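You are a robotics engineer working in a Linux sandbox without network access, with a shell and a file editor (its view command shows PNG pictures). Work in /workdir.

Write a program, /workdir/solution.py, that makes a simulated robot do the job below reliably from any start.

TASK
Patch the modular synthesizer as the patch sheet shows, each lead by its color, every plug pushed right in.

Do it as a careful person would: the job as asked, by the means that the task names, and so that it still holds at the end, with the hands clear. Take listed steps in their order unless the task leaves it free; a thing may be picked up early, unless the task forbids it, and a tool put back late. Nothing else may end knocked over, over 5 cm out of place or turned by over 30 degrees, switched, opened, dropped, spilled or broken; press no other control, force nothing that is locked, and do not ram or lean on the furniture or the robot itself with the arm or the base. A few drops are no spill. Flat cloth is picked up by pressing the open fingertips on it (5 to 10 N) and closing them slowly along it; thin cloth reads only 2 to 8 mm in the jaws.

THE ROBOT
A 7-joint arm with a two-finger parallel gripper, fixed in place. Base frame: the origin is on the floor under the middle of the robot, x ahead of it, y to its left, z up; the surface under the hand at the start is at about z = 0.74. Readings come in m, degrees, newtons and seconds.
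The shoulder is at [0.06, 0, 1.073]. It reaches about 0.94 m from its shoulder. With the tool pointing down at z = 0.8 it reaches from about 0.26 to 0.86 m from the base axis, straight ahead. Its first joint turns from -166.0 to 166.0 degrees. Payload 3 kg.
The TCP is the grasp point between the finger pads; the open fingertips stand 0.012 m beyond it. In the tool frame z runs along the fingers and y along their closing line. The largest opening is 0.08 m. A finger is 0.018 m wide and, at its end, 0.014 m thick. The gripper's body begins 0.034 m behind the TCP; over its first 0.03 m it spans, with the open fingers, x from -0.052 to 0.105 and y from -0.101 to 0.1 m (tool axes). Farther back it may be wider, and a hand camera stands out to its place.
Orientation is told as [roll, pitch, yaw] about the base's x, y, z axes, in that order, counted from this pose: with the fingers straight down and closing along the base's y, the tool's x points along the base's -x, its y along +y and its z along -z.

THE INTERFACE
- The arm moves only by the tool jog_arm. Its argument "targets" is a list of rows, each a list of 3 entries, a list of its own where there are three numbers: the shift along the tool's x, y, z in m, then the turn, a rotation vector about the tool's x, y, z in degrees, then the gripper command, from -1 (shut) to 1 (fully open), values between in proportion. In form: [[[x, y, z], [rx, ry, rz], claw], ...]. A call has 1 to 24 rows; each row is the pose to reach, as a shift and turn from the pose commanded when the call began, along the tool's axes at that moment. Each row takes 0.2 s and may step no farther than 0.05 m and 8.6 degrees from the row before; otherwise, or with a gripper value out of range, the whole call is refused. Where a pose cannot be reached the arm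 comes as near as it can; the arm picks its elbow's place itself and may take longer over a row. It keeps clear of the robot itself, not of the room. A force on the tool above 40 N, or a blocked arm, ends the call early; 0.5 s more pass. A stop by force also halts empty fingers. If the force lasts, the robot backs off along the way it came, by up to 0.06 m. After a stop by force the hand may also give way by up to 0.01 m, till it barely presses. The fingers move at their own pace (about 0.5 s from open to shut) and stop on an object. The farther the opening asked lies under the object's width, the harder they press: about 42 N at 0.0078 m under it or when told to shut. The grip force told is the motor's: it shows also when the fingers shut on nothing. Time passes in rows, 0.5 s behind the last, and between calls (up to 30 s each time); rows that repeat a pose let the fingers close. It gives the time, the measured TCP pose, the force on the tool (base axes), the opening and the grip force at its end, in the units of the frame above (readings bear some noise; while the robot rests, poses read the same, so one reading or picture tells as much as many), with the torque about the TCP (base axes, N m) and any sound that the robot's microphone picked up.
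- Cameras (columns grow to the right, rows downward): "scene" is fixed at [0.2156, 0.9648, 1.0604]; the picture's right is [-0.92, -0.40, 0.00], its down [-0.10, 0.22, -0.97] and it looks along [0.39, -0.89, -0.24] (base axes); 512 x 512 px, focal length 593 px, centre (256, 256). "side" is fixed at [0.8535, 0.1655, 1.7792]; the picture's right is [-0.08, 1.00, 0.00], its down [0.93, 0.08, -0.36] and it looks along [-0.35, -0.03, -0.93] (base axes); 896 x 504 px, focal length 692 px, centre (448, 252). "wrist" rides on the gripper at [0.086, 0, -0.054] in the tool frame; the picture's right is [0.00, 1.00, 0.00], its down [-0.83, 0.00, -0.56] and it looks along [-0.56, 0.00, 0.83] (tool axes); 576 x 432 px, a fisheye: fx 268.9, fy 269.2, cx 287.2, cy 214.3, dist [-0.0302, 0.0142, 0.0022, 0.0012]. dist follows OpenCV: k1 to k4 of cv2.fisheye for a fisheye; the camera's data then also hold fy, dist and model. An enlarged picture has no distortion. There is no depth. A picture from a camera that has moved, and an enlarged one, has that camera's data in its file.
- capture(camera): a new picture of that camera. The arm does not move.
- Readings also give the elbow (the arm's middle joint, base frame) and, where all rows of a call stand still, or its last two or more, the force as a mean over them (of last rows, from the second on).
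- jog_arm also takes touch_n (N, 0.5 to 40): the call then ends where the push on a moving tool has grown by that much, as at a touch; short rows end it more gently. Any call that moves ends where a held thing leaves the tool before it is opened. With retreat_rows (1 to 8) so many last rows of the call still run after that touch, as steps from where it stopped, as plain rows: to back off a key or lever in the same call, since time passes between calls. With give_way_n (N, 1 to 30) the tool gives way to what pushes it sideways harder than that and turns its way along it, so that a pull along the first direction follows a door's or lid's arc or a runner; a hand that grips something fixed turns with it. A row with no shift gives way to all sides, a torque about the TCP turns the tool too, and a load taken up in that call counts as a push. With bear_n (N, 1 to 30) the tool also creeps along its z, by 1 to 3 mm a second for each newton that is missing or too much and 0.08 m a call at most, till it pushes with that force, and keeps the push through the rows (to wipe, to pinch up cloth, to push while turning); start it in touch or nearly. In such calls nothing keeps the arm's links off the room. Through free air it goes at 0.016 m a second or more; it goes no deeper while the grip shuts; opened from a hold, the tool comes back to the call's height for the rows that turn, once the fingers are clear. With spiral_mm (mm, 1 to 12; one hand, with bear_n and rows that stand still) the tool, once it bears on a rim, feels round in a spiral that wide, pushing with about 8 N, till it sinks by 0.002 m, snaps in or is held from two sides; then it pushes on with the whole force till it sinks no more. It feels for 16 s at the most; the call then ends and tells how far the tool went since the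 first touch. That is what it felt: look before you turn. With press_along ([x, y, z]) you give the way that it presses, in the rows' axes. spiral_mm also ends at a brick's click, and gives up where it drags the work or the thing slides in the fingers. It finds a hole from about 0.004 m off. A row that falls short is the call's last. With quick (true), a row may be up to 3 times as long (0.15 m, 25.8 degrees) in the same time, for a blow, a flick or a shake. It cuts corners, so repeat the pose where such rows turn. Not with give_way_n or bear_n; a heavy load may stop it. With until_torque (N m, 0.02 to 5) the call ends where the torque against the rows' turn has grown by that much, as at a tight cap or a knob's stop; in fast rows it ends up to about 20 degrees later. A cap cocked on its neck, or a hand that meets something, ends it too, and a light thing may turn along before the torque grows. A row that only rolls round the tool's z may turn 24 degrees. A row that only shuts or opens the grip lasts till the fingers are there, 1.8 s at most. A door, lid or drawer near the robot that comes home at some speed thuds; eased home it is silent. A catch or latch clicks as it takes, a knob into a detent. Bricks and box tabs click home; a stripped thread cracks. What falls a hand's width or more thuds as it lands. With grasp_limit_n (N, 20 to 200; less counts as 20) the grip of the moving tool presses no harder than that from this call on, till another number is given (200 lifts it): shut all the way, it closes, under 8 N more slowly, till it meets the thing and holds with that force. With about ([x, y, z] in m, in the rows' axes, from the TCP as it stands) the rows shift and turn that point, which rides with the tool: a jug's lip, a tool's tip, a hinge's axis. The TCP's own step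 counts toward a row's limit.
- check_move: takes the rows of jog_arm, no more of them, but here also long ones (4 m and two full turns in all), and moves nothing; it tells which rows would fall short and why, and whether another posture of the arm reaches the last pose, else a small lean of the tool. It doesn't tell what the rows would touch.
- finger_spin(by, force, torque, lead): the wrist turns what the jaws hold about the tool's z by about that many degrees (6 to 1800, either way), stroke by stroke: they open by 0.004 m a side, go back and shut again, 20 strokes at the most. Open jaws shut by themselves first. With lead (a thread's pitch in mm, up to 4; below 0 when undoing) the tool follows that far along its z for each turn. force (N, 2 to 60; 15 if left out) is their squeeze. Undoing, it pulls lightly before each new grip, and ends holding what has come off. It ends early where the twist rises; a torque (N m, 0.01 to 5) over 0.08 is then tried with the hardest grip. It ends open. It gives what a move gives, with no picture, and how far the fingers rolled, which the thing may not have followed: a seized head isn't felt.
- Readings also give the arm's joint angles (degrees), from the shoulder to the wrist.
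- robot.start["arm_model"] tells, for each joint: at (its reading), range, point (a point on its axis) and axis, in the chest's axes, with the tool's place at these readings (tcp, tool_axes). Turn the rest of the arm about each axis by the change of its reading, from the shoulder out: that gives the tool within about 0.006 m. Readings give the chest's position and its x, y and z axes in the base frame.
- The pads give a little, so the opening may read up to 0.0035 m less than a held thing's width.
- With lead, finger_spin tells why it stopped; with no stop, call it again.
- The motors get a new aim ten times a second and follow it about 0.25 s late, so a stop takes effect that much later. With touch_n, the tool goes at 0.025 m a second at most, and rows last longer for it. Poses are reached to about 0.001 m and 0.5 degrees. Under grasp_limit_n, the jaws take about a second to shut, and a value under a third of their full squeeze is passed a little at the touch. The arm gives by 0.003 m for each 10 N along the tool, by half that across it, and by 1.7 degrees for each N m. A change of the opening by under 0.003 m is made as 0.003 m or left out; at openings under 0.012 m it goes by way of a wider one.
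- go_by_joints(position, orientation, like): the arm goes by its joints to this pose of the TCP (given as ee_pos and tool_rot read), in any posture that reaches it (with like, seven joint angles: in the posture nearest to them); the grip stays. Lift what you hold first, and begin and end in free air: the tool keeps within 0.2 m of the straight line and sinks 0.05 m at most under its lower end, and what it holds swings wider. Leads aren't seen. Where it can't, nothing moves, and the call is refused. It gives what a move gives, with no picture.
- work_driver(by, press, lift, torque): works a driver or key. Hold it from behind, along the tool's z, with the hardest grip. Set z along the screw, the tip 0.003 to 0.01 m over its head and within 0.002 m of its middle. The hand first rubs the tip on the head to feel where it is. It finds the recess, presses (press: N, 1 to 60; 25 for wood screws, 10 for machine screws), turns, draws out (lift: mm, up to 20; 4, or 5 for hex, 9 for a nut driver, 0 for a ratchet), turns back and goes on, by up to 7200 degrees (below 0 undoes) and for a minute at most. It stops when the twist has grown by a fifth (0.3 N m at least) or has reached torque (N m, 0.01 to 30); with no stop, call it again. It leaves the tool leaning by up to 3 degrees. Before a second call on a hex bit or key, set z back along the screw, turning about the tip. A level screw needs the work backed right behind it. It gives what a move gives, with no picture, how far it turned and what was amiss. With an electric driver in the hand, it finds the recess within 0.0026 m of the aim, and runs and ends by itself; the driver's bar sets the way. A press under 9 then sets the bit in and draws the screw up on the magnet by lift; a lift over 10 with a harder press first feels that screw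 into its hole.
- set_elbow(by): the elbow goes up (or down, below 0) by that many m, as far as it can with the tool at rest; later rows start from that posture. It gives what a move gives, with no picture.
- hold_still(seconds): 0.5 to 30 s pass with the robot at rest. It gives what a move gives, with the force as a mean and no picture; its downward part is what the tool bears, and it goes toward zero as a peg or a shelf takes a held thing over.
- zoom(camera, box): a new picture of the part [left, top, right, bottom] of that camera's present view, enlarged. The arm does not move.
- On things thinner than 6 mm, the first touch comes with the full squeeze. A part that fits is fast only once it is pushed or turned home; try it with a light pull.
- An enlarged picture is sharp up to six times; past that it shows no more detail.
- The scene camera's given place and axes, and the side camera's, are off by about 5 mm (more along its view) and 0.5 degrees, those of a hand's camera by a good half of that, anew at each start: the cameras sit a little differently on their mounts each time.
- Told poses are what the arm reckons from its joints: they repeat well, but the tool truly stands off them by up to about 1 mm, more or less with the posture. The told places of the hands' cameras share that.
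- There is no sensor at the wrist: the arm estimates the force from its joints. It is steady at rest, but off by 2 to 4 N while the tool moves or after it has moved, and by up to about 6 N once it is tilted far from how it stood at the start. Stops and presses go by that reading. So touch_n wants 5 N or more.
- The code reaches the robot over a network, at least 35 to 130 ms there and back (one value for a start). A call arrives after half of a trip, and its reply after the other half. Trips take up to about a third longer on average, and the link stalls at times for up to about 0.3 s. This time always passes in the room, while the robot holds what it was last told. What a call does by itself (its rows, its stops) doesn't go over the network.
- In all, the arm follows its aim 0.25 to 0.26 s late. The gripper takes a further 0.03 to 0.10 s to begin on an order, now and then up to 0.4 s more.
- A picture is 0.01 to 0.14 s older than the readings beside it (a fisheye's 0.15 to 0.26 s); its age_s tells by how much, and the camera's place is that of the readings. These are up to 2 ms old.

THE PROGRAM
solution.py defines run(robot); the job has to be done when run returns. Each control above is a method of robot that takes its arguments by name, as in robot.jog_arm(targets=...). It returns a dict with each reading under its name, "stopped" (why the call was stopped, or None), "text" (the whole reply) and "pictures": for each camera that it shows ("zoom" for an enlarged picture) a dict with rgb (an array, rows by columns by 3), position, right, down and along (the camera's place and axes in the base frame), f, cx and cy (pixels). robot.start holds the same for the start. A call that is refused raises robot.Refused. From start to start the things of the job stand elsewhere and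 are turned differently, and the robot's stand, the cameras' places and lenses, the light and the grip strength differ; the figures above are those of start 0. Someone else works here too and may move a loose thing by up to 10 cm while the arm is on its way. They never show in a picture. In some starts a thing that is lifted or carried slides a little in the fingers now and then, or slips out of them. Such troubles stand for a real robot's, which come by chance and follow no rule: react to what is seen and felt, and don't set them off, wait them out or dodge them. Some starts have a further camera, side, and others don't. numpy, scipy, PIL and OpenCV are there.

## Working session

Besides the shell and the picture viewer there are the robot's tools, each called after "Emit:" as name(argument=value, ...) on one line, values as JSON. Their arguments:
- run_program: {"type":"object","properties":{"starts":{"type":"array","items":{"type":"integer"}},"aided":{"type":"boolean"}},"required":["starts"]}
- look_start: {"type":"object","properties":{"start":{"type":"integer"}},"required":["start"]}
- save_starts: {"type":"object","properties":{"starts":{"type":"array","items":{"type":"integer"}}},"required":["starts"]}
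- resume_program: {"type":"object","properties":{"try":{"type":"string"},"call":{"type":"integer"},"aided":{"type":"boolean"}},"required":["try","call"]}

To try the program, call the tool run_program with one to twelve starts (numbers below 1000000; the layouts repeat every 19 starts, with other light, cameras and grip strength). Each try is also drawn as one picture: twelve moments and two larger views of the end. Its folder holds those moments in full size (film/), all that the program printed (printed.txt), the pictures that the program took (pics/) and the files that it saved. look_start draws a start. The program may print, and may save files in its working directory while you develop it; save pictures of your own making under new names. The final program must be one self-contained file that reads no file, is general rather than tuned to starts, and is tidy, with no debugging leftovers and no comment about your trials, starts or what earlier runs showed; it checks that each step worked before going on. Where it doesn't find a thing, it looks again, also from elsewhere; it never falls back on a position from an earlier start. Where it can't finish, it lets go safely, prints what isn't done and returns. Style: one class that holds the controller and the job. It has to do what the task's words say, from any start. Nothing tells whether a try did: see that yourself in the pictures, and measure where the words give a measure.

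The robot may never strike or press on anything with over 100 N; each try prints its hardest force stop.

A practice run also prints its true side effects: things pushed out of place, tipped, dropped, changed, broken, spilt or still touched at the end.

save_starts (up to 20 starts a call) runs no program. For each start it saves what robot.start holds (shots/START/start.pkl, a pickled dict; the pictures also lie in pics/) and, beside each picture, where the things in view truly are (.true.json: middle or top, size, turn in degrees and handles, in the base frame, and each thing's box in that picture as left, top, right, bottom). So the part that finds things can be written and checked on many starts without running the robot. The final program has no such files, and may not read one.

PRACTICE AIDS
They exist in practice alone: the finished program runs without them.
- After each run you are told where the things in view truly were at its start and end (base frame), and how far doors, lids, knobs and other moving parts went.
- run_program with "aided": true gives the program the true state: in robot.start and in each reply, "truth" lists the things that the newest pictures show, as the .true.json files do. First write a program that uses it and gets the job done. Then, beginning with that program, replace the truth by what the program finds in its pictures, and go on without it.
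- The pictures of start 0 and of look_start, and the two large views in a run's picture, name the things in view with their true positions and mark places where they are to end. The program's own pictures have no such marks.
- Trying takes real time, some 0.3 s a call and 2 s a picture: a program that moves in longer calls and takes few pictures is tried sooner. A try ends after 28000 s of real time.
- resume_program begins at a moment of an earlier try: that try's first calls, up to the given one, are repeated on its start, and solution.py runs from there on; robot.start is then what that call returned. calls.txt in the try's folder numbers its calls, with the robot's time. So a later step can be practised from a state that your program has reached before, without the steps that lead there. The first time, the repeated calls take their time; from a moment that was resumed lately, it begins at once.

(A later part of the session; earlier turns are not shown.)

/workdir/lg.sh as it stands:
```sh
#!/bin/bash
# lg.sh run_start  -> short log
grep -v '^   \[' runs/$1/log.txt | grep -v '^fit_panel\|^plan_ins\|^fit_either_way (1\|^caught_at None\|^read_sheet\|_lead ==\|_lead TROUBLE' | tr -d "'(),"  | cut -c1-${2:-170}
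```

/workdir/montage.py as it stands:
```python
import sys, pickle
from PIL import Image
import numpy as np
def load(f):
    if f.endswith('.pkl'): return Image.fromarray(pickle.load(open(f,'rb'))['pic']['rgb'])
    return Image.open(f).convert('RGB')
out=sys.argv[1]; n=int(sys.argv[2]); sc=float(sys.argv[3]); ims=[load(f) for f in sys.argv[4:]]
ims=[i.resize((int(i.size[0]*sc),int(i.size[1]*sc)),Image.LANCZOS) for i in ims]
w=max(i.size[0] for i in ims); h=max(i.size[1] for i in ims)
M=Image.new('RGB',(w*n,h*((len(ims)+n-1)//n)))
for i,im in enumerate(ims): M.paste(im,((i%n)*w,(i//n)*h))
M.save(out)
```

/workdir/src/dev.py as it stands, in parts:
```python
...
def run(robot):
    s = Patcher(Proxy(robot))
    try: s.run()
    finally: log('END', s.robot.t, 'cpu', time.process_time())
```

Emit:
run_program(starts=[7,0], aided=true)

```text
start 7: the program ran to its end; ended at 1240 s after 1002 calls; force stops 1, the hardest at 42 N; side effects: none; picture: runs/013_start7/film.png
truly, at the start (base frame, m): yellow patch lead middle [0.671, -0.224, 0.743]; yellow patch plug middle [0.563, -0.22, 0.746], turned -82.0 degrees; yellow patch plug middle [0.568, -0.257, 0.746], turned -82.0 degrees; green patch lead middle [0.722, 0.382, 0.743]; green patch plug middle [0.616, 0.401, 0.746], turned -90.0 degrees; green patch plug middle [0.616, 0.363, 0.746], turned -90.0 degrees; red patch lead middle [0.67, -0.292, 0.743]; red patch plug middle [0.562, -0.296, 0.746], turned -78.0 degrees; red patch plug middle [0.57, -0.333, 0.746], turned -78.0 degrees; blue patch lead middle [0.668, 0.278, 0.743]; blue patch plug middle [0.568, 0.235, 0.746], turned -57.0 degrees; blue patch plug middle [0.588, 0.203, 0.746], turned -57.0 degrees; purple patch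 lead middle [0.785, -0.372, 0.743]; purple patch plug middle [0.68, -0.398, 0.746], turned -66.0 degrees; purple patch plug middle [0.696, -0.433, 0.746], turned -66.0 degrees
truly, at the end (base frame, m): yellow patch lead middle [0.808, 0.15, 0.829]; yellow patch plug middle [0.777, 0.188, 0.798], turned 41.0 degrees; yellow patch plug middle [0.778, 0.112, 0.798], turned -90.0 degrees; green patch lead middle [0.75, 0.122, 0.828]; green patch plug middle [0.738, 0.149, 0.798], turned -89.0 degrees; green patch plug middle [0.739, 0.035, 0.798], turned 136.0 degrees; red patch lead middle [0.743, -0.042, 0.812]; red patch plug middle [0.598, -0.016, 0.754], turned 93.0 degrees; red patch plug middle [0.78, -0.04, 0.798], turned -87.0 degrees; blue patch lead middle [0.744, -0.08, 0.797]; blue patch plug middle [0.781, -0.079, 0.803], turned -80.0 degrees; blue patch plug middle [0.615, -0.062, 0.749], turned 38.0 degrees; purple patch lead middle [0.743, -0.091, 0.815]; purple patch plug middle [0.74, -0.003, 0.798], turned 135.0 degrees; purple patch plug middle [0.742, -0.117, 0.798], turned -89.0 degrees; modular synthesizer middle [0.78, 0.017, 0.77], turned -89.0 degrees
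blue lead: the plug did not go in
red lead: the plug did not go in
red lead: the plug was no longer where it had been
red lead: the plug was no longer where it had been
8 seated

start 0: the program ran to its end; ended at 1231 s after 975 calls; force stops 0; side effects: none; picture: runs/013_start0/film.png
truly, at the start (base frame, m): yellow patch lead middle [0.513, 0.003, 0.743]; yellow patch plug middle [0.415, -0.041, 0.746], turned -56.0 degrees; yellow patch plug middle [0.436, -0.072, 0.746], turned -56.0 degrees; green patch lead middle [0.605, 0.535, 0.743]; green patch plug middle [0.498, 0.52, 0.746], turned -72.0 degrees; green patch plug middle [0.51, 0.484, 0.746], turned -72.0 degrees; red patch lead middle [0.657, -0.258, 0.743]; red patch plug middle [0.563, -0.205, 0.746], turned -109.0 degrees; red patch plug middle [0.55, -0.24, 0.746], turned -109.0 degrees; blue patch lead middle [0.521, 0.394, 0.743]; blue patch plug middle [0.415, 0.375, 0.746], turned -70.0 degrees; blue patch plug middle [0.428, 0.34, 0.746], turned -70.0 degrees; purple patch lead middle [0.529, -0.263, 0.743]; purple patch plug middle [0.42, -0.254, 0.746], turned -60.0 degrees; purple patch plug middle [0.439, -0.287, 0.746], turned -60.0 degrees; modular synthesizer middle [0.587, 0.159, 0.77], turned -85.0 degrees
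truly, at the end (base frame, m): yellow patch lead middle [0.562, 0.303, 0.814]; yellow patch plug middle [0.434, 0.255, 0.752], turned -93.0 degrees; yellow patch plug middle [0.578, 0.254, 0.798], turned -82.0 degrees; green patch lead middle [0.592, 0.235, 0.853]; green patch plug middle [0.536, 0.289, 0.798], turned -71.0 degrees; green patch plug middle [0.544, 0.176, 0.798], turned 34.0 degrees; red patch lead middle [0.601, 0.129, 0.84]; red patch plug middle [0.581, 0.217, 0.798], turned 45.0 degrees; red patch plug middle [0.59, 0.103, 0.798], turned -86.0 degrees; blue patch lead middle [0.341, 0.09, 0.69]; blue patch plug middle [0.33, 0.106, 0.528], turned -52.0 degrees; blue patch plug middle [0.424, -0.017, 0.748], turned -47.0 degrees; purple patch lead middle [0.559, 0.064, 0.817]; purple patch plug middle [0.547, 0.138, 0.798], turned 144.0 degrees; purple patch plug middle [0.556, 0.024, 0.798], turned -87.0 degrees; modular synthesizer middle [0.586, 0.16, 0.77], turned -86.0 degrees
blue lead: only 1 of 2 loose plugs were found
blue lead: only 1 of 2 loose plugs were found
blue lead: only 1 of 2 loose plugs were found
purple lead: the plug did not go in
7 seated
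```

```bash
cd /workdir; ./lg.sh 013_start7 150 | head -120
```

```text
find_case [0.7824 0.015 0.7824 0.0144] 
find_plugs blue [[-204 225 -41] hd32 tl2 cr0.00 err[-0.2 -0.7 0.1] T0 [-184 192 -41] hd32 tl2 cr0.00 err[-0.8 -0.7 -0.3] T0] 
plan_shift [-184 192 -41] hd32 tl2 -> [-200 -155 -41] hd0 tl0 False [0.0 0.0 0.0] 
take blue [0.0 0.0 0.0] [-184 192 -41] hd32 tl0 err[-0.4 -0.6 -0.1] T0 
find_plugs blue [[-241 29 -42] hd-35 tl4 cr0.00 err[-0.2 -0.5 1.0] T0 [-218 -163 -41] hd31 tl1 cr0.00 err[-0.1 0.2 0.1] T0] 
take blue [0.79] [-241 29 -41] hd-35 tl0 err[-0.2 0.5 -0.1] T0 
sight_hole [-1.2 0.1] 
HELD blue FILTER OUT [-2 -95 76] hd55 tl90 seen [-2 -94 76] hd57 tl90 share0.85 err[0.7 0.4 -0.2] T89
push_in True 
stands_in blue FILTER OUT -0.78 
fit_either_way 3 [-163 -169 -35] hd18 tl18 1.0 err[0.2 0.2 -1.0] T18 
find_plugs blue [[-163 -169 -35] hd18 tl18 cr0.00 err[0.2 0.2 -1.0] T18] 
plan_shift [-163 -169 -35] hd18 tl18 -> [-199 -95 -41] hd0 tl0 False [0.0 0.0 0.0] 
take blue [0.0 0.0 0.0] [-163 -169 -35] hd18 tl19 err[0.4 0.3 -1.0] T18 
find_plugs blue [[-194 -97 -40] hd-8 tl0 cr0.00 err[-0.2 -0.6 0.4] T12] 
take blue [0.79] [-195 -98 -41] hd-10 tl0 err[7.0 -0.3 1.9] T-6 
sight_hole [-1.2 0.0] 
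HELD blue AMPLIFIER IN [0 -133 76] hd36 tl90 seen [0 -133 84] hd-9 tl90 share0.68 err[-1.4 0.4 7.4] T83
push_in False 
fit_either_way 3 [-170 -111 -40] hd-43 tl5 1.0 err[-0.3 -0.9 0.2] T4 
find_plugs blue [[-170 -111 -40] hd-43 tl5 cr0.00 err[-0.3 -0.9 0.2] T4] 
plan_shift [-170 -111 -40] hd-43 tl5 -> [-199 -95 -41] hd0 tl0 False [0.0 0.0 0.0] 
take blue [0.0 0.0 0.0] [-170 -111 -39] hd-43 tl7 err[-0.1 -0.8 0.0] T4 
find_plugs blue [[-170 -106 -41] hd-43 tl4 cr0.00 err[-0.0 -0.6 1.3] T5] 
plan_shift [-170 -106 -41] hd-43 tl4 -> [-199 -95 -41] hd0 tl0 False [0.0 0.0 0.0] 
take blue [0.0 0.0 0.0] [-170 -106 -40] hd-43 tl8 err[0.0 0.7 0.8] T4 
find_plugs blue [[-171 -106 -41] hd-43 tl5 cr0.00 err[-0.4 -0.5 1.7] T4] 
plan_shift [-171 -106 -41] hd-43 tl5 -> [-199 -95 -41] hd0 tl0 False [0.0 0.0 0.0] 
take blue [0.0 0.0 0.0] [-171 -106 -40] hd-43 tl7 err[-0.1 0.5 1.1] T4 
find_plugs blue [[-170 -105 -41] hd-43 tl5 cr0.00 err[-0.8 0.1 1.7] T4] 
plan_shift [-170 -105 -41] hd-43 tl5 -> [-199 -95 -41] hd0 tl0 False [0.0 0.0 0.0] 
take blue [0.0 0.0 0.0] [-170 -106 -40] hd-43 tl8 err[0.4 0.4 1.1] T4 
find_plugs blue [[-170 -105 -41] hd-43 tl5 cr0.00 err[-0.6 0.2 1.6] T4] 
plan_shift [-170 -105 -41] hd-43 tl5 -> [-199 -95 -41] hd0 tl0 False [0.0 0.0 0.0] 
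take blue [0.0 0.0 0.0] [-171 -106 -40] hd-43 tl8 err[-0.3 0.5 1.0] T4 
find_plugs blue [[-171 -105 -41] hd-43 tl4 cr0.00 err[-0.4 -0.4 1.4] T4] 
plan_shift [-171 -105 -41] hd-43 tl4 -> [-199 -95 -41] hd0 tl0 False [0.0 0.0 0.0] 
take blue [0.0 0.0 0.0] [-171 -105 -40] hd-43 tl7 err[-0.1 0.2 0.9] T4 
find_plugs yellow [[-214 -233 -41] hd7 tl1 cr0.00 err[-0.0 -0.6 0.1] T0 [-209 -270 -41] hd7 tl1 cr0.00 err[-0.2 -0.0 -0.3] T0] 
caught_at [-0.067 -0.207 -0.041] [-0.37 -0.93 0.0] 
plan_shift [-214 -233 -41] hd7 tl1 -> [-196 157 -41] hd0 tl0 [0.05 -0.17 0.02] [0.0 0.0 0.0] 
take yellow [0.0 0.0 0.0] [-214 -233 -41] hd7 tl0 err[0.3 0.4 -0.1] T0 
find_plugs yellow [[-213 163 -41] hd-35 tl0 cr0.00 err[-0.8 -0.8 -0.1] T0 [-160 -114 -39] hd68 tl-2 cr0.00 err[-0.1 -0.2 0.2] T12] 
plan_shift [-160 -114 -39] hd68 tl-2 -> [-198 -35 -41] hd0 tl0 False [0.35 0.0 1.0] 
take yellow [0.35 0.0 1.0] [-161 -115 -41] hd73 tl0 err[0.5 0.6 1.9] T11 
find_plugs yellow [[-227 160 -41] hd-36 tl-0 cr0.00 err[-0.3 -0.7 -0.3] T0 [-220 -45 -41] hd33 tl2 cr0.00 err[0.4 -0.1 0.2] T0] 
take yellow [0.79] [-220 -44 -41] hd33 tl0 err[-0.8 0.4 -0.1] T0 
sight_hole [-1.4 0.7] 
HELD yellow OSCILLATOR PITCH [-1 95 77] hd-125 tl90 seen [-1 96 76] hd162 tl90 share1.00 err[0.6 0.0 -1.2] T90
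push_in True 
stands_in yellow OSCILLATOR PITCH -0.56 
fit_either_way 3 [-161 161 -36] hd-17 tl16 1.0 err[-0.3 -0.5 -1.0] T16 
find_plugs yellow [[-161 161 -36] hd-17 tl16 cr0.00 err[-0.3 -0.5 -1.0] T16] 
plan_shift [-161 161 -36] hd-17 tl16 -> [-197 97 -41] hd0 tl0 False [0.0 0.0 0.0] 
take yellow [0.0 0.0 0.0] [-162 162 -35] hd-17 tl18 err[-0.0 -0.7 -1.1] T16 
find_plugs yellow [[-197 101 -40] hd2 tl0 cr0.00 err[-0.3 -0.3 0.6] T10] 
take yellow [0.79] [-197 101 -41] hd3 tl0 err[2.9 -0.2 -0.1] T0 
sight_hole [-1.6 0.2] 
HELD yellow SEQUENCER PITCH [0 171 76] hd-35 tl90 seen [0 171 79] hd-70 tl89 share1.00 err[0.1 0.7 2.8] T89
push_in True 
stands_in yellow SEQUENCER PITCH -0.59 
find_plugs red [[-216 -308 -41] hd9 tl1 cr0.00 err[-0.2 -1.0 -0.2] T0 [-208 -345 -41] hd11 tl1 cr0.00 err[-0.1 -0.8 -0.3] T0] 
plan_shift [-216 -308 -41] hd9 tl1 -> [-198 7 -41] hd0 tl0 False [0.0 0.0 0.0] 
take red [0.0 0.0 0.0] [-216 -308 -41] hd9 tl0 err[0.2 0.3 -0.1] T0 
find_plugs red [[-214 -247 -41] hd56 tl2 cr0.00 err[-0.7 -0.0 0.3] T0 [-203 7 -41] hd-49 tl-1 cr0.00 err[-1.2 -1.1 -0.3] T0] 
take red [0.79] [-215 -247 -41] hd55 tl0 err[-0.1 -0.2 -0.1] T0 
sight_hole [-1.6 0.8] 
HELD red FILTER IN [0 -57 76] hd161 tl90 seen [0 -57 76] hd166 tl90 share0.90 err[-0.0 -0.4 -0.9] T90
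push_in True 
stands_in red FILTER IN -1.63 
find_plugs red [[-156 13 -40] hd-19 tl1 cr0.00 err[-1.3 -1.2 1.6] T17] 
plan_shift [-156 13 -40] hd-19 tl1 -> [-198 -17 -41] hd0 tl0 False [0.0 0.0 0.0] 
take red [0.0 0.0 0.0] [-157 11 -38] hd-28 tl9 err[-1.1 1.3 1.0] T17 
find_plugs red [[-187 -16 -40] hd-14 tl3 cr0.00 err[-0.9 -0.4 0.9] T11] 
take red [0.79] [-187 -16 -39] hd-14 tl6 err[3.4 -0.1 -1.4] T0 
sight_hole [-1.5 0.8] 
HELD red OSCILLATOR RAMP [-1 56 76] hd179 tl84 seen [-1 57 80] hd-178 tl84 share0.97 err[1.4 -0.0 3.5] T89
push_in False 
find_plugs red [[-174 -31 -39] hd-37 tl-1 cr0.00 err[-2.2 -0.1 9.2] T39] 
plan_shift [-174 -31 -39] hd-37 tl-1 -> [-198 -23 -41] hd0 tl0 False [0.0 0.0 0.0] 
take red [0.0 0.0 0.0] [-172 -33 -38] hd-39 tl4 err[-1.1 1.4 6.2] T33 
find_plugs red [[-170 -28 -39] hd-39 tl-1 cr0.00 err[-2.3 -0.9 8.3] T36] 
plan_shift [-170 -28 -39] hd-39 tl-1 -> [-198 -29 -41] hd0 tl0 False [0.0 0.0 0.0] 
take red [0.0 0.0 0.0] [-169 -31 -38] hd-43 tl3 err[-3.7 2.9 7.2] T36 
find_plugs red [[-178 -34 -40] hd-33 tl-1 cr0.00 err[-1.5 -0.6 8.3] T36] 
plan_shift [-178 -34 -40] hd-33 tl-1 -> [-198 -29 -41] hd0 tl0 False [0.0 0.0 0.0] 
take red [0.0 0.0 0.0] [-176 -36 -38] hd-36 tl3 err[-3.6 3.8 7.4] T36 
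find_plugs red [[-179 -32 -40] hd-32 tl-1 cr0.00 err[-2.6 -0.7 8.3] T36] 
plan_shift [-179 -32 -40] hd-32 tl-1 -> [-198 -29 -41] hd0 tl0 False [0.0 0.0 0.0] 
take TROUBLE the plug was no longer where it had been
find_plugs red [[-179 -32 -40] hd-33 tl-2 cr0.00 err[-2.1 -0.9 8.7] T36] 
plan_shift [-179 -32 -40] hd-33 tl-2 -> [-198 -29 -41] hd0 tl0 False [0.0 0.0 0.0] 
take TROUBLE the plug was no longer where it had been
find_plugs green [[-154 348 -41] hd-1 tl1 cr0.00 err[-0.5 -0.1 -0.3] T0 [-153 386 -41] hd-1 tl1 cr0.00 err[-0.6 -0.2 0.1] T0] 
plan_shift [-154 348 -41] hd-1 tl1 -> [-197 73 -41] hd0 tl0 False [0.0 0.0 0.0] 
take green [0.0 0.0 0.0] [-154 348 -41] hd-1 tl0 err[0.1 -0.1 -0.1] T0 
find_plugs green [[-216 66 -41] hd34 tl1 cr0.00 err[0.3 -0.3 0.1] T0 [-191 315 -41] hd-63 tl2 cr0.00 err[0.1 -1.0 0.1] T0] 
take green [0.79] [-192 314 -41] hd-63 tl0 err[0.1 0.5 -0.1] T0 
sight_hole [-1.3 0.7] 
HELD green SEQUENCER GATE [-40 133 76] hd161 tl90 seen [-40 133 77] hd134 tl90 share0.78 err[-0.0 -0.0 -0.0] T90
push_in True 
stands_in green SEQUENCER GATE -0.57 
find_plugs green [[-183 55 -40] hd17 tl-1 cr0.00 err[-0.1 -0.2 0.9] T9] 
take green [0.79] [-183 56 -41] hd22 tl0 err[1.1 0.2 -0.1] T0 
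sight_hole [-1.3 0.5] 
HELD green ENVELOPE GATE [-39 19 76] hd-13 tl90 seen [-39 19 78] hd-48 tl90 share0.75 err[0.2 -0.3 0.7] T89
push_in True 
stands_in green ENVELOPE GATE -0.3 
find_plugs purple [[-100 -411 -41] hd24 tl4 cr0.00 err[-0.2 0.2 0.0] T0 [-85 -446 -40] hd24 tl3 cr0.00 err[0.4 -0.1 -0.3] T0] 
plan_shift [-100 -411 -41] hd24 tl4 -> [-194 -197 -41] hd0 tl0 False [0.0 0.0 0.0] 
take purple [0.0 0.0 0.0] [-100 -411 -41] hd23 tl0 err[0.1 -0.8 -0.1] T0 
find_plugs purple [[-197 -199 -41] hd-21 tl1 cr0.00 err[-0.5 -1.1 -0.2] T0 [-96 -423 -41] hd79 tl1 cr0.00 err[0.1 -0.1 0.2] T0] 
take purple [0.79] [-96 -422 -41] hd79 tl0 err[0.3 -0.6 -0.1] T0 
sight_hole [-1.2 0.5] 
HELD purple AMPLIFIER LEVEL [-40 -133 77] hd-180 tl90 seen [-40 -133 77] hd93 tl90 share0.82 err[-0.4 0.2 -0.5] T89
push_in True 
stands_in purple AMPLIFIER LEVEL -0.52 
find_plugs purple [[-161 -196 -41] hd-5 tl2 cr0.00 err[-0.3 -0.9 0.2] T0] 
plan_shift [-161 -196 -41] hd-5 tl2 -> [-199 -119 -41] hd0 tl0 False [0.0 0.0 0.0] 
take purple [0.0 0.0 0.0] [-162 -197 -41] hd-5 tl0 err[0.3 0.9 -0.1] T0 
```

```bash
cd /workdir; f=runs/013_start7/log.txt; for k in "HELD blue AMPLIFIER IN" "HELD red OSCILLATOR RAMP"; do L=$(grep -n "^$k" $f | head -1 | cut -d: -f1); sed -n "$((L+1)),$((L+60))p" $f | awk '/push_in/{print;n=1} n&&n++>3{exit} !n&&/stopped|heard/{print}' | sed 's/ q\[[^]]*\]//; s/the force on the tool//' | cut -c1-150; done; grep -n "HELD" $f | head -3;  L=$(grep -n "^HELD blue AMP" $f | cut -d: -f1); sed -n "$((L-22)),$((L-1))p" $f | sed 's/ q\[[^]]*\]//' | cut -c1-120
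```

```text
   [154] jog t180.6 p[0.7696, -0.1166, 0.8119] r[-0.1, -45.4, 0.5] F[0.9, -2.8, 1.9] op0.0108 stopped in row 9:  changed by as much a
   [158] jog t185.8 p[0.7718, -0.1171, 0.8119] r[-0.5, -45.0, 0.8] F[0.6, -2.4, 2.1] op0.0108 stopped in row 8:  changed by as much a
   [162] jog t191.1 p[0.7692, -0.1167, 0.8119] r[0.0, -45.2, 0.4] F[0.5, -3.2, 2.0] op0.0108 stopped in row 9:  changed by as much a
   [166] jog t196.4 p[0.7738, -0.1168, 0.8119] r[-0.1, -45.4, 0.6] F[-0.7, -3.3, 2.7] op0.0108 stopped in row 9:  changed by as much a
   [170] jog t201.9 p[0.7668, -0.117, 0.8119] r[0.1, -45.0, 0.3] F[1.0, -3.6, 1.8] op0.0108 stopped in row 10:  changed by as much 
   [174] jog t207.2 p[0.7709, -0.1154, 0.812] r[0.1, -45.0, 0.3] F[0.5, -3.4, 4.4] op0.0108 stopped in row 9:  changed by as much a
   [178] jog t212.4 p[0.7697, -0.1184, 0.812] r[0.1, -45.1, 0.4] F[-0.1, -3.5, 2.8] op0.0108 stopped in row 8:  changed by as much a
   [182] jog t217.5 p[0.7693, -0.1157, 0.8119] r[0.0, -45.3, 0.1] F[0.2, -3.6, 2.4] op0.0108 stopped in row 8:  changed by as much a
   [186] jog t222.8 p[0.7712, -0.1183, 0.8118] r[-0.2, -45.0, 0.7] F[0.8, -3.0, 1.1] op0.0108 stopped in row 9:  changed by as much a
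   [194] jog t233.8 p[0.7651, -0.1164, 0.8119] r[-0.1, -45.2, 0.2] F[0.7, -3.6, 2.1] op0.0108 stopped in row 9:  changed by as much a
push_in False 
   [617] jog t755.0 p[0.7648, 0.074, 0.8142] r[-0.2, -45.1, 0.8] F[1.5, -4.3, 0.4] op0.0108 stopped in row 10:  changed by as much 
   [621] jog t760.5 p[0.7658, 0.0738, 0.8143] r[-0.2, -44.6, 0.8] F[1.3, -3.7, 2.8] op0.0108 stopped in row 9:  changed by as much a
   [625] jog t766.0 p[0.7628, 0.0737, 0.8153] r[0.1, -45.3, 0.5] F[0.2, -2.9, 1.8] op0.0108 stopped in row 10:  changed by as much 
   [629] jog t771.4 p[0.7682, 0.0735, 0.8157] r[-0.3, -44.9, 0.8] F[1.3, -3.1, 1.4] op0.0108 stopped in row 9:  changed by as much a
   [633] jog t776.8 p[0.7602, 0.0738, 0.8154] r[-0.3, -44.9, 0.8] F[1.0, -3.9, 2.2] op0.0108 stopped in row 9:  changed by as much a
   [641] jog t787.8 p[0.7642, 0.0725, 0.8146] r[-0.4, -44.8, 0.9] F[0.5, -4.2, 1.3] op0.0108 stopped in row 9:  changed by as much a
   [645] jog t793.4 p[0.7636, 0.0754, 0.8148] r[-0.5, -45.0, 1.0] F[-0.2, -3.7, 1.7] op0.0108 stopped in row 9:  changed by as much a
   [649] jog t798.9 p[0.7649, 0.0718, 0.8148] r[0.1, -44.9, 0.6] F[0.3, -3.3, 3.1] op0.0108 stopped in row 10:  changed by as much 
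   [653] jog t804.2 p[0.7699, 0.0735, 0.8152] r[0.0, -44.9, 0.6] F[1.4, -4.0, 2.2] op0.0108 stopped in row 9:  changed by as much a
push_in False 
89:HELD blue FILTER OUT [-2, -95, 76] hd55 tl90 seen [-2, -94, 76] hd57 tl90 share0.85 err[0.7, 0.4, -0.2] T89
162:HELD blue AMPLIFIER IN [0, -133, 76] hd36 tl90 seen [0, -133, 84] hd-9 tl90 share0.68 err[-1.4, 0.4, 7.4] T83
475:HELD yellow OSCILLATOR PITCH [-1, 95, 77] hd-125 tl90 seen [-1, 96, 76] hd162 tl90 share1.00 err[0.6, 0.0, -1.2] T90
   [133] zoom
fit_either_way (1, '[-194, -97, -40] hd-8 tl0', 1.0, 'err[-0.2, -0.6, 0.4] T12') 
find_plugs ('blue', ['[-194, -97, -40] hd-8 tl0 cr0.00 err[-0.2, -0.6, 0.4] T12']) 
plan_insertion ('[-194, -97, -40] hd-8 tl0', 'AMPLIFIER IN', True) 
   [134] jog t156.6 p[0.6039, -0.1181, 0.9832] r[-0.1, 17.1, 0.7] F[-2.1, -1.3, 1.2] op0.0494 
   [135] go_ t158.4 p[0.5889, -0.0829, 0.8222] r[-0.4, 45.0, -7.7] F[-2.4, -0.8, 1.3] op0.0494 
   [137] zoom
   [138] jog t161.1 p[0.5881, -0.0842, 0.7813] r[0.1, 45.2, -9.1] F[-2.0, -0.6, 0.8] op0.0226 
   [139] jog t163.6 p[0.5888, -0.0839, 0.7561] r[0.1, 45.2, -9.1] F[-2.8, 0.5, 0.8] op0.0226 
   [140] jog t164.9 p[0.5888, -0.0839, 0.7562] r[0.6, 44.8, -8.7] F[-2.4, 0.6, 0.3] op0.0108 
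take ('blue', [0.79], '[-195, -98, -41] hd-10 tl0', 'err[7.0, -0.3, 1.9] T-6') 
   [141] jog t165.9 p[0.5886, -0.0836, 0.7959] r[0.6, 44.9, -8.8] F[-1.9, 0.0, 0.1] op0.0108 
   [142] go_ t166.8 p[0.5886, -0.0829, 0.8655] r[-0.4, 45.0, -8.0] F[-1.6, 0.0, -0.6] op0.0108 
   [143] go_ t168.2 p[0.6532, -0.0884, 0.9123] r[1.7, 15.1, -4.4] F[-1.0, -0.9, -0.4] op0.0108 
   [144] go_ t169.6 p[0.7168, -0.0926, 0.9597] r[1.6, -14.9, -2.3] F[0.8, -1.7, -2.9] op0.0108 
   [145] go_ t171.1 p[0.7811, -0.0975, 1.0074] r[-0.1, -45.2, 0.6] F[0.4, -3.7, 0.4] op0.0108 
   [146] go_ t171.9 p[0.781, -0.0967, 0.9868] r[-0.1, -45.2, 0.5] F[0.8, -3.3, 1.4] op0.0108 
   [147] go_ t173.1 p[0.7816, -0.0969, 0.8972] r[-0.1, -45.1, 0.5] F[1.1, -2.8, 1.7] op0.0108 
   [148] go_ t174.0 p[0.7714, -0.1165, 0.8656] r[0.0, -45.2, 0.4] F[1.6, -3.1, 1.2] op0.0108 
   [150] zoom
sight_hole [-1.2, 0.0] 
   [151] zoom
```

```bash
cd /workdir; ./lg.sh 013_start0 150 | grep -v 'sight_hole\|stands_in\|^take .*0.0 0.0 0.0' | head -40
```

```text
find_case [0.5878 0.1588 0.7837 0.0839] 
find_plugs yellow [[-183 -183 -41] hd30 tl1 cr0.00 err[0.6 -0.0 0.2] T0 [-164 -216 -41] hd30 tl2 cr0.00 err[0.3 0.5 -0.1] T0] 
caught_at [-0.075 -0.142 -0.041] [-1.0 -0.0 0.0] 
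plan_shift [-183 -183 -41] hd30 tl1 -> [-195 34 -41] hd0 tl0 [-0.14 -0.07 0.03] [0.7 0.0 0.0] 
take yellow [0.7 0.0 0.0] [-183 -183 -41] hd30 tl0 err[0.4 0.1 -0.3] T0 
find_plugs yellow [[-214 40 -40] hd-42 tl-1 cr0.00 err[0.0 -0.1 -0.5] T0 [-172 -225 -40] hd53 tl1 cr0.00 err[0.1 0.1 -0.3] T0] 
take yellow [0.79] [-172 -225 -40] hd53 tl0 err[-0.0 -0.1 -0.3] T0 
HELD yellow OSCILLATOR PITCH [0 95 76] hd90 tl90 seen [0 95 77] hd95 tl90 share0.97 err[0.5 -0.9 0.4] T90
push_in True 
fit_either_way 3 [-119 74 -30] hd36 tl30 1.0 err[0.1 -0.4 0.3] T30 
find_plugs yellow [[-119 74 -30] hd36 tl30 cr0.00 err[0.1 -0.4 0.3] T30] 
plan_shift [-119 74 -30] hd36 tl30 -> [-196 106 -40] hd0 tl0 False [0.0 0.0 0.0] 
find_plugs yellow [[-161 112 -39] hd23 tl1 cr0.00 err[0.4 -1.1 2.3] T19] 
plan_shift [-161 112 -39] hd23 tl1 -> [-196 106 -40] hd0 tl0 False [0.0 0.0 0.0] 
fit_either_way 3 [-143 121 -32] hd25 tl24 1.0 err[0.9 0.2 -1.3] T24 
find_plugs yellow [[-143 121 -32] hd25 tl24 cr0.00 err[0.9 0.2 -1.3] T24] 
plan_shift [-143 121 -32] hd25 tl24 -> [-196 106 -40] hd0 tl0 False [0.0 0.0 0.0] 
find_plugs yellow [[-137 124 -38] hd23 tl5 cr0.00 err[-0.5 -0.4 3.7] T26] 
plan_shift [-137 124 -38] hd23 tl5 -> [-196 106 -40] hd0 tl0 False [0.0 0.0 0.0] 
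find_plugs yellow [[-137 122 -38] hd23 tl5 cr0.00 err[-0.8 -0.4 3.4] T25] 
plan_shift [-137 122 -38] hd23 tl5 -> [-196 106 -40] hd0 tl0 False [0.0 0.0 0.0] 
find_plugs yellow [[-141 121 -38] hd23 tl4 cr0.00 err[-0.5 -0.3 2.8] T24] 
plan_shift [-141 121 -38] hd23 tl4 -> [-196 106 -40] hd0 tl0 False [0.0 0.0 0.0] 
find_plugs yellow [[-135 120 -38] hd25 tl5 cr0.00 err[-0.4 0.1 4.0] T26] 
plan_shift [-135 120 -38] hd25 tl5 -> [-196 106 -40] hd0 tl0 False [0.35 0.0 1.0] 
take yellow [0.35 0.0 1.0] [-139 120 -39] hd28 tl12 err[2.2 0.5 5.3] T26 
find_plugs yellow [[-135 115 -38] hd26 tl4 cr0.00 err[-0.8 -0.3 3.6] T25] 
plan_shift [-135 115 -38] hd26 tl4 -> [-196 106 -40] hd0 tl0 False [0.35 0.0 1.0] 
take yellow [0.35 0.0 1.0] [-139 115 -39] hd30 tl15 err[2.6 1.0 5.3] T26 
find_plugs blue [[-149 230 -40] hd16 tl0 cr0.00 err[0.6 -0.8 -0.2] T0 [-138 194 -40] hd16 tl1 cr0.00 err[0.7 -0.1 -0.6] T0] 
plan_shift [-138 194 -40] hd16 tl1 -> [-198 -159 -40] hd0 tl0 False [0.0 0.0 0.0] 
fit_either_way 3 [-177 -160 -37] hd128 tl12 1.0 err[0.7 0.2 -0.9] T12 
fit_either_way 3 [203 249 -13] hd54 tl-54 0.53 err[-374.9 -410.4 -30.0] T12 
fit_either_way 3 [204 249 -14] hd44 tl-54 0.49 err[-375.0 -410.0 -29.1] T12 
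find_plugs TROUBLE only 1 of 2 loose plugs were found
fit_either_way 3 [-177 -159 -37] hd128 tl12 0.98 err[0.3 -0.0 -1.0] T12 
fit_either_way 3 [204 251 -13] hd60 tl-46 0.53 err[-375.4 -410.9 -30.0] T12 
fit_either_way 3 [203 249 -13] hd54 tl-54 0.52 err[-375.0 -410.4 -29.9] T12 
find_plugs TROUBLE only 1 of 2 loose plugs were found
fit_either_way 3 [-177 -160 -36] hd128 tl12 0.97 err[0.4 0.1 -1.4] T12 
```

```bash
cd /workdir; ls runs/013_start7/film | tail -4; python3 - <<'EOF'
from PIL import Image
import glob
ims=[]
for r in ('013_start7','013_start0'):
    f=sorted(glob.glob(f'/workdir/runs/{r}/pics/*wrist.png'),key=lambda x:int(x.split('/')[-1].split('_')[0]))
    ims+= [f[-4],f[-2]]
print(ims)
import subprocess; subprocess.run(['python3','montage.py','view/m.png','2','1.2']+ims)
EOF
f=runs/013_start7/log.txt; grep -n '^   \[\(189\|190\|191\|636\|637\|638\)\]' $f | sed 's/ q\[[^]]*\]//' | cut -c1-130
```

```text
08_734s.png
09_904s.png
10_1057s.png
11_1240s.png
['/workdir/runs/013_start7/pics/1009_wrist.png', '/workdir/runs/013_start7/pics/1031_wrist.png', '/workdir/runs/013_start0/pics/983_wrist.png', '/workdir/runs/013_start0/pics/1008_wrist.png']
200:   [189] jog t225.8 p[0.7765, -0.1166, 0.8149] r[0.2, -45.4, 0.4] F[0.7, -2.7, 1.0] op0.0108 
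201:   [190] jog t228.3 p[0.7756, -0.1165, 0.8092] r[-0.2, -45.2, 0.1] F[3.9, -3.2, 4.8] op0.0108 
202:   [191] jog t229.1 p[0.7748, -0.1158, 0.8139] r[-0.2, -45.0, 0.2] F[1.1, -3.2, 1.5] op0.0108 
708:   [636] jog t779.8 p[0.7654, 0.0748, 0.819] r[-0.4, -44.8, 1.0] F[1.2, -3.4, 1.1] op0.0108 
709:   [637] jog t782.4 p[0.7651, 0.0747, 0.8144] r[-0.6, -45.1, 1.0] F[1.8, -4.9, 6.1] op0.0108 
710:   [638] jog t783.1 p[0.7656, 0.0753, 0.8183] r[-0.4, -44.8, 1.0] F[1.0, -3.0, 1.1] op0.0108 
```

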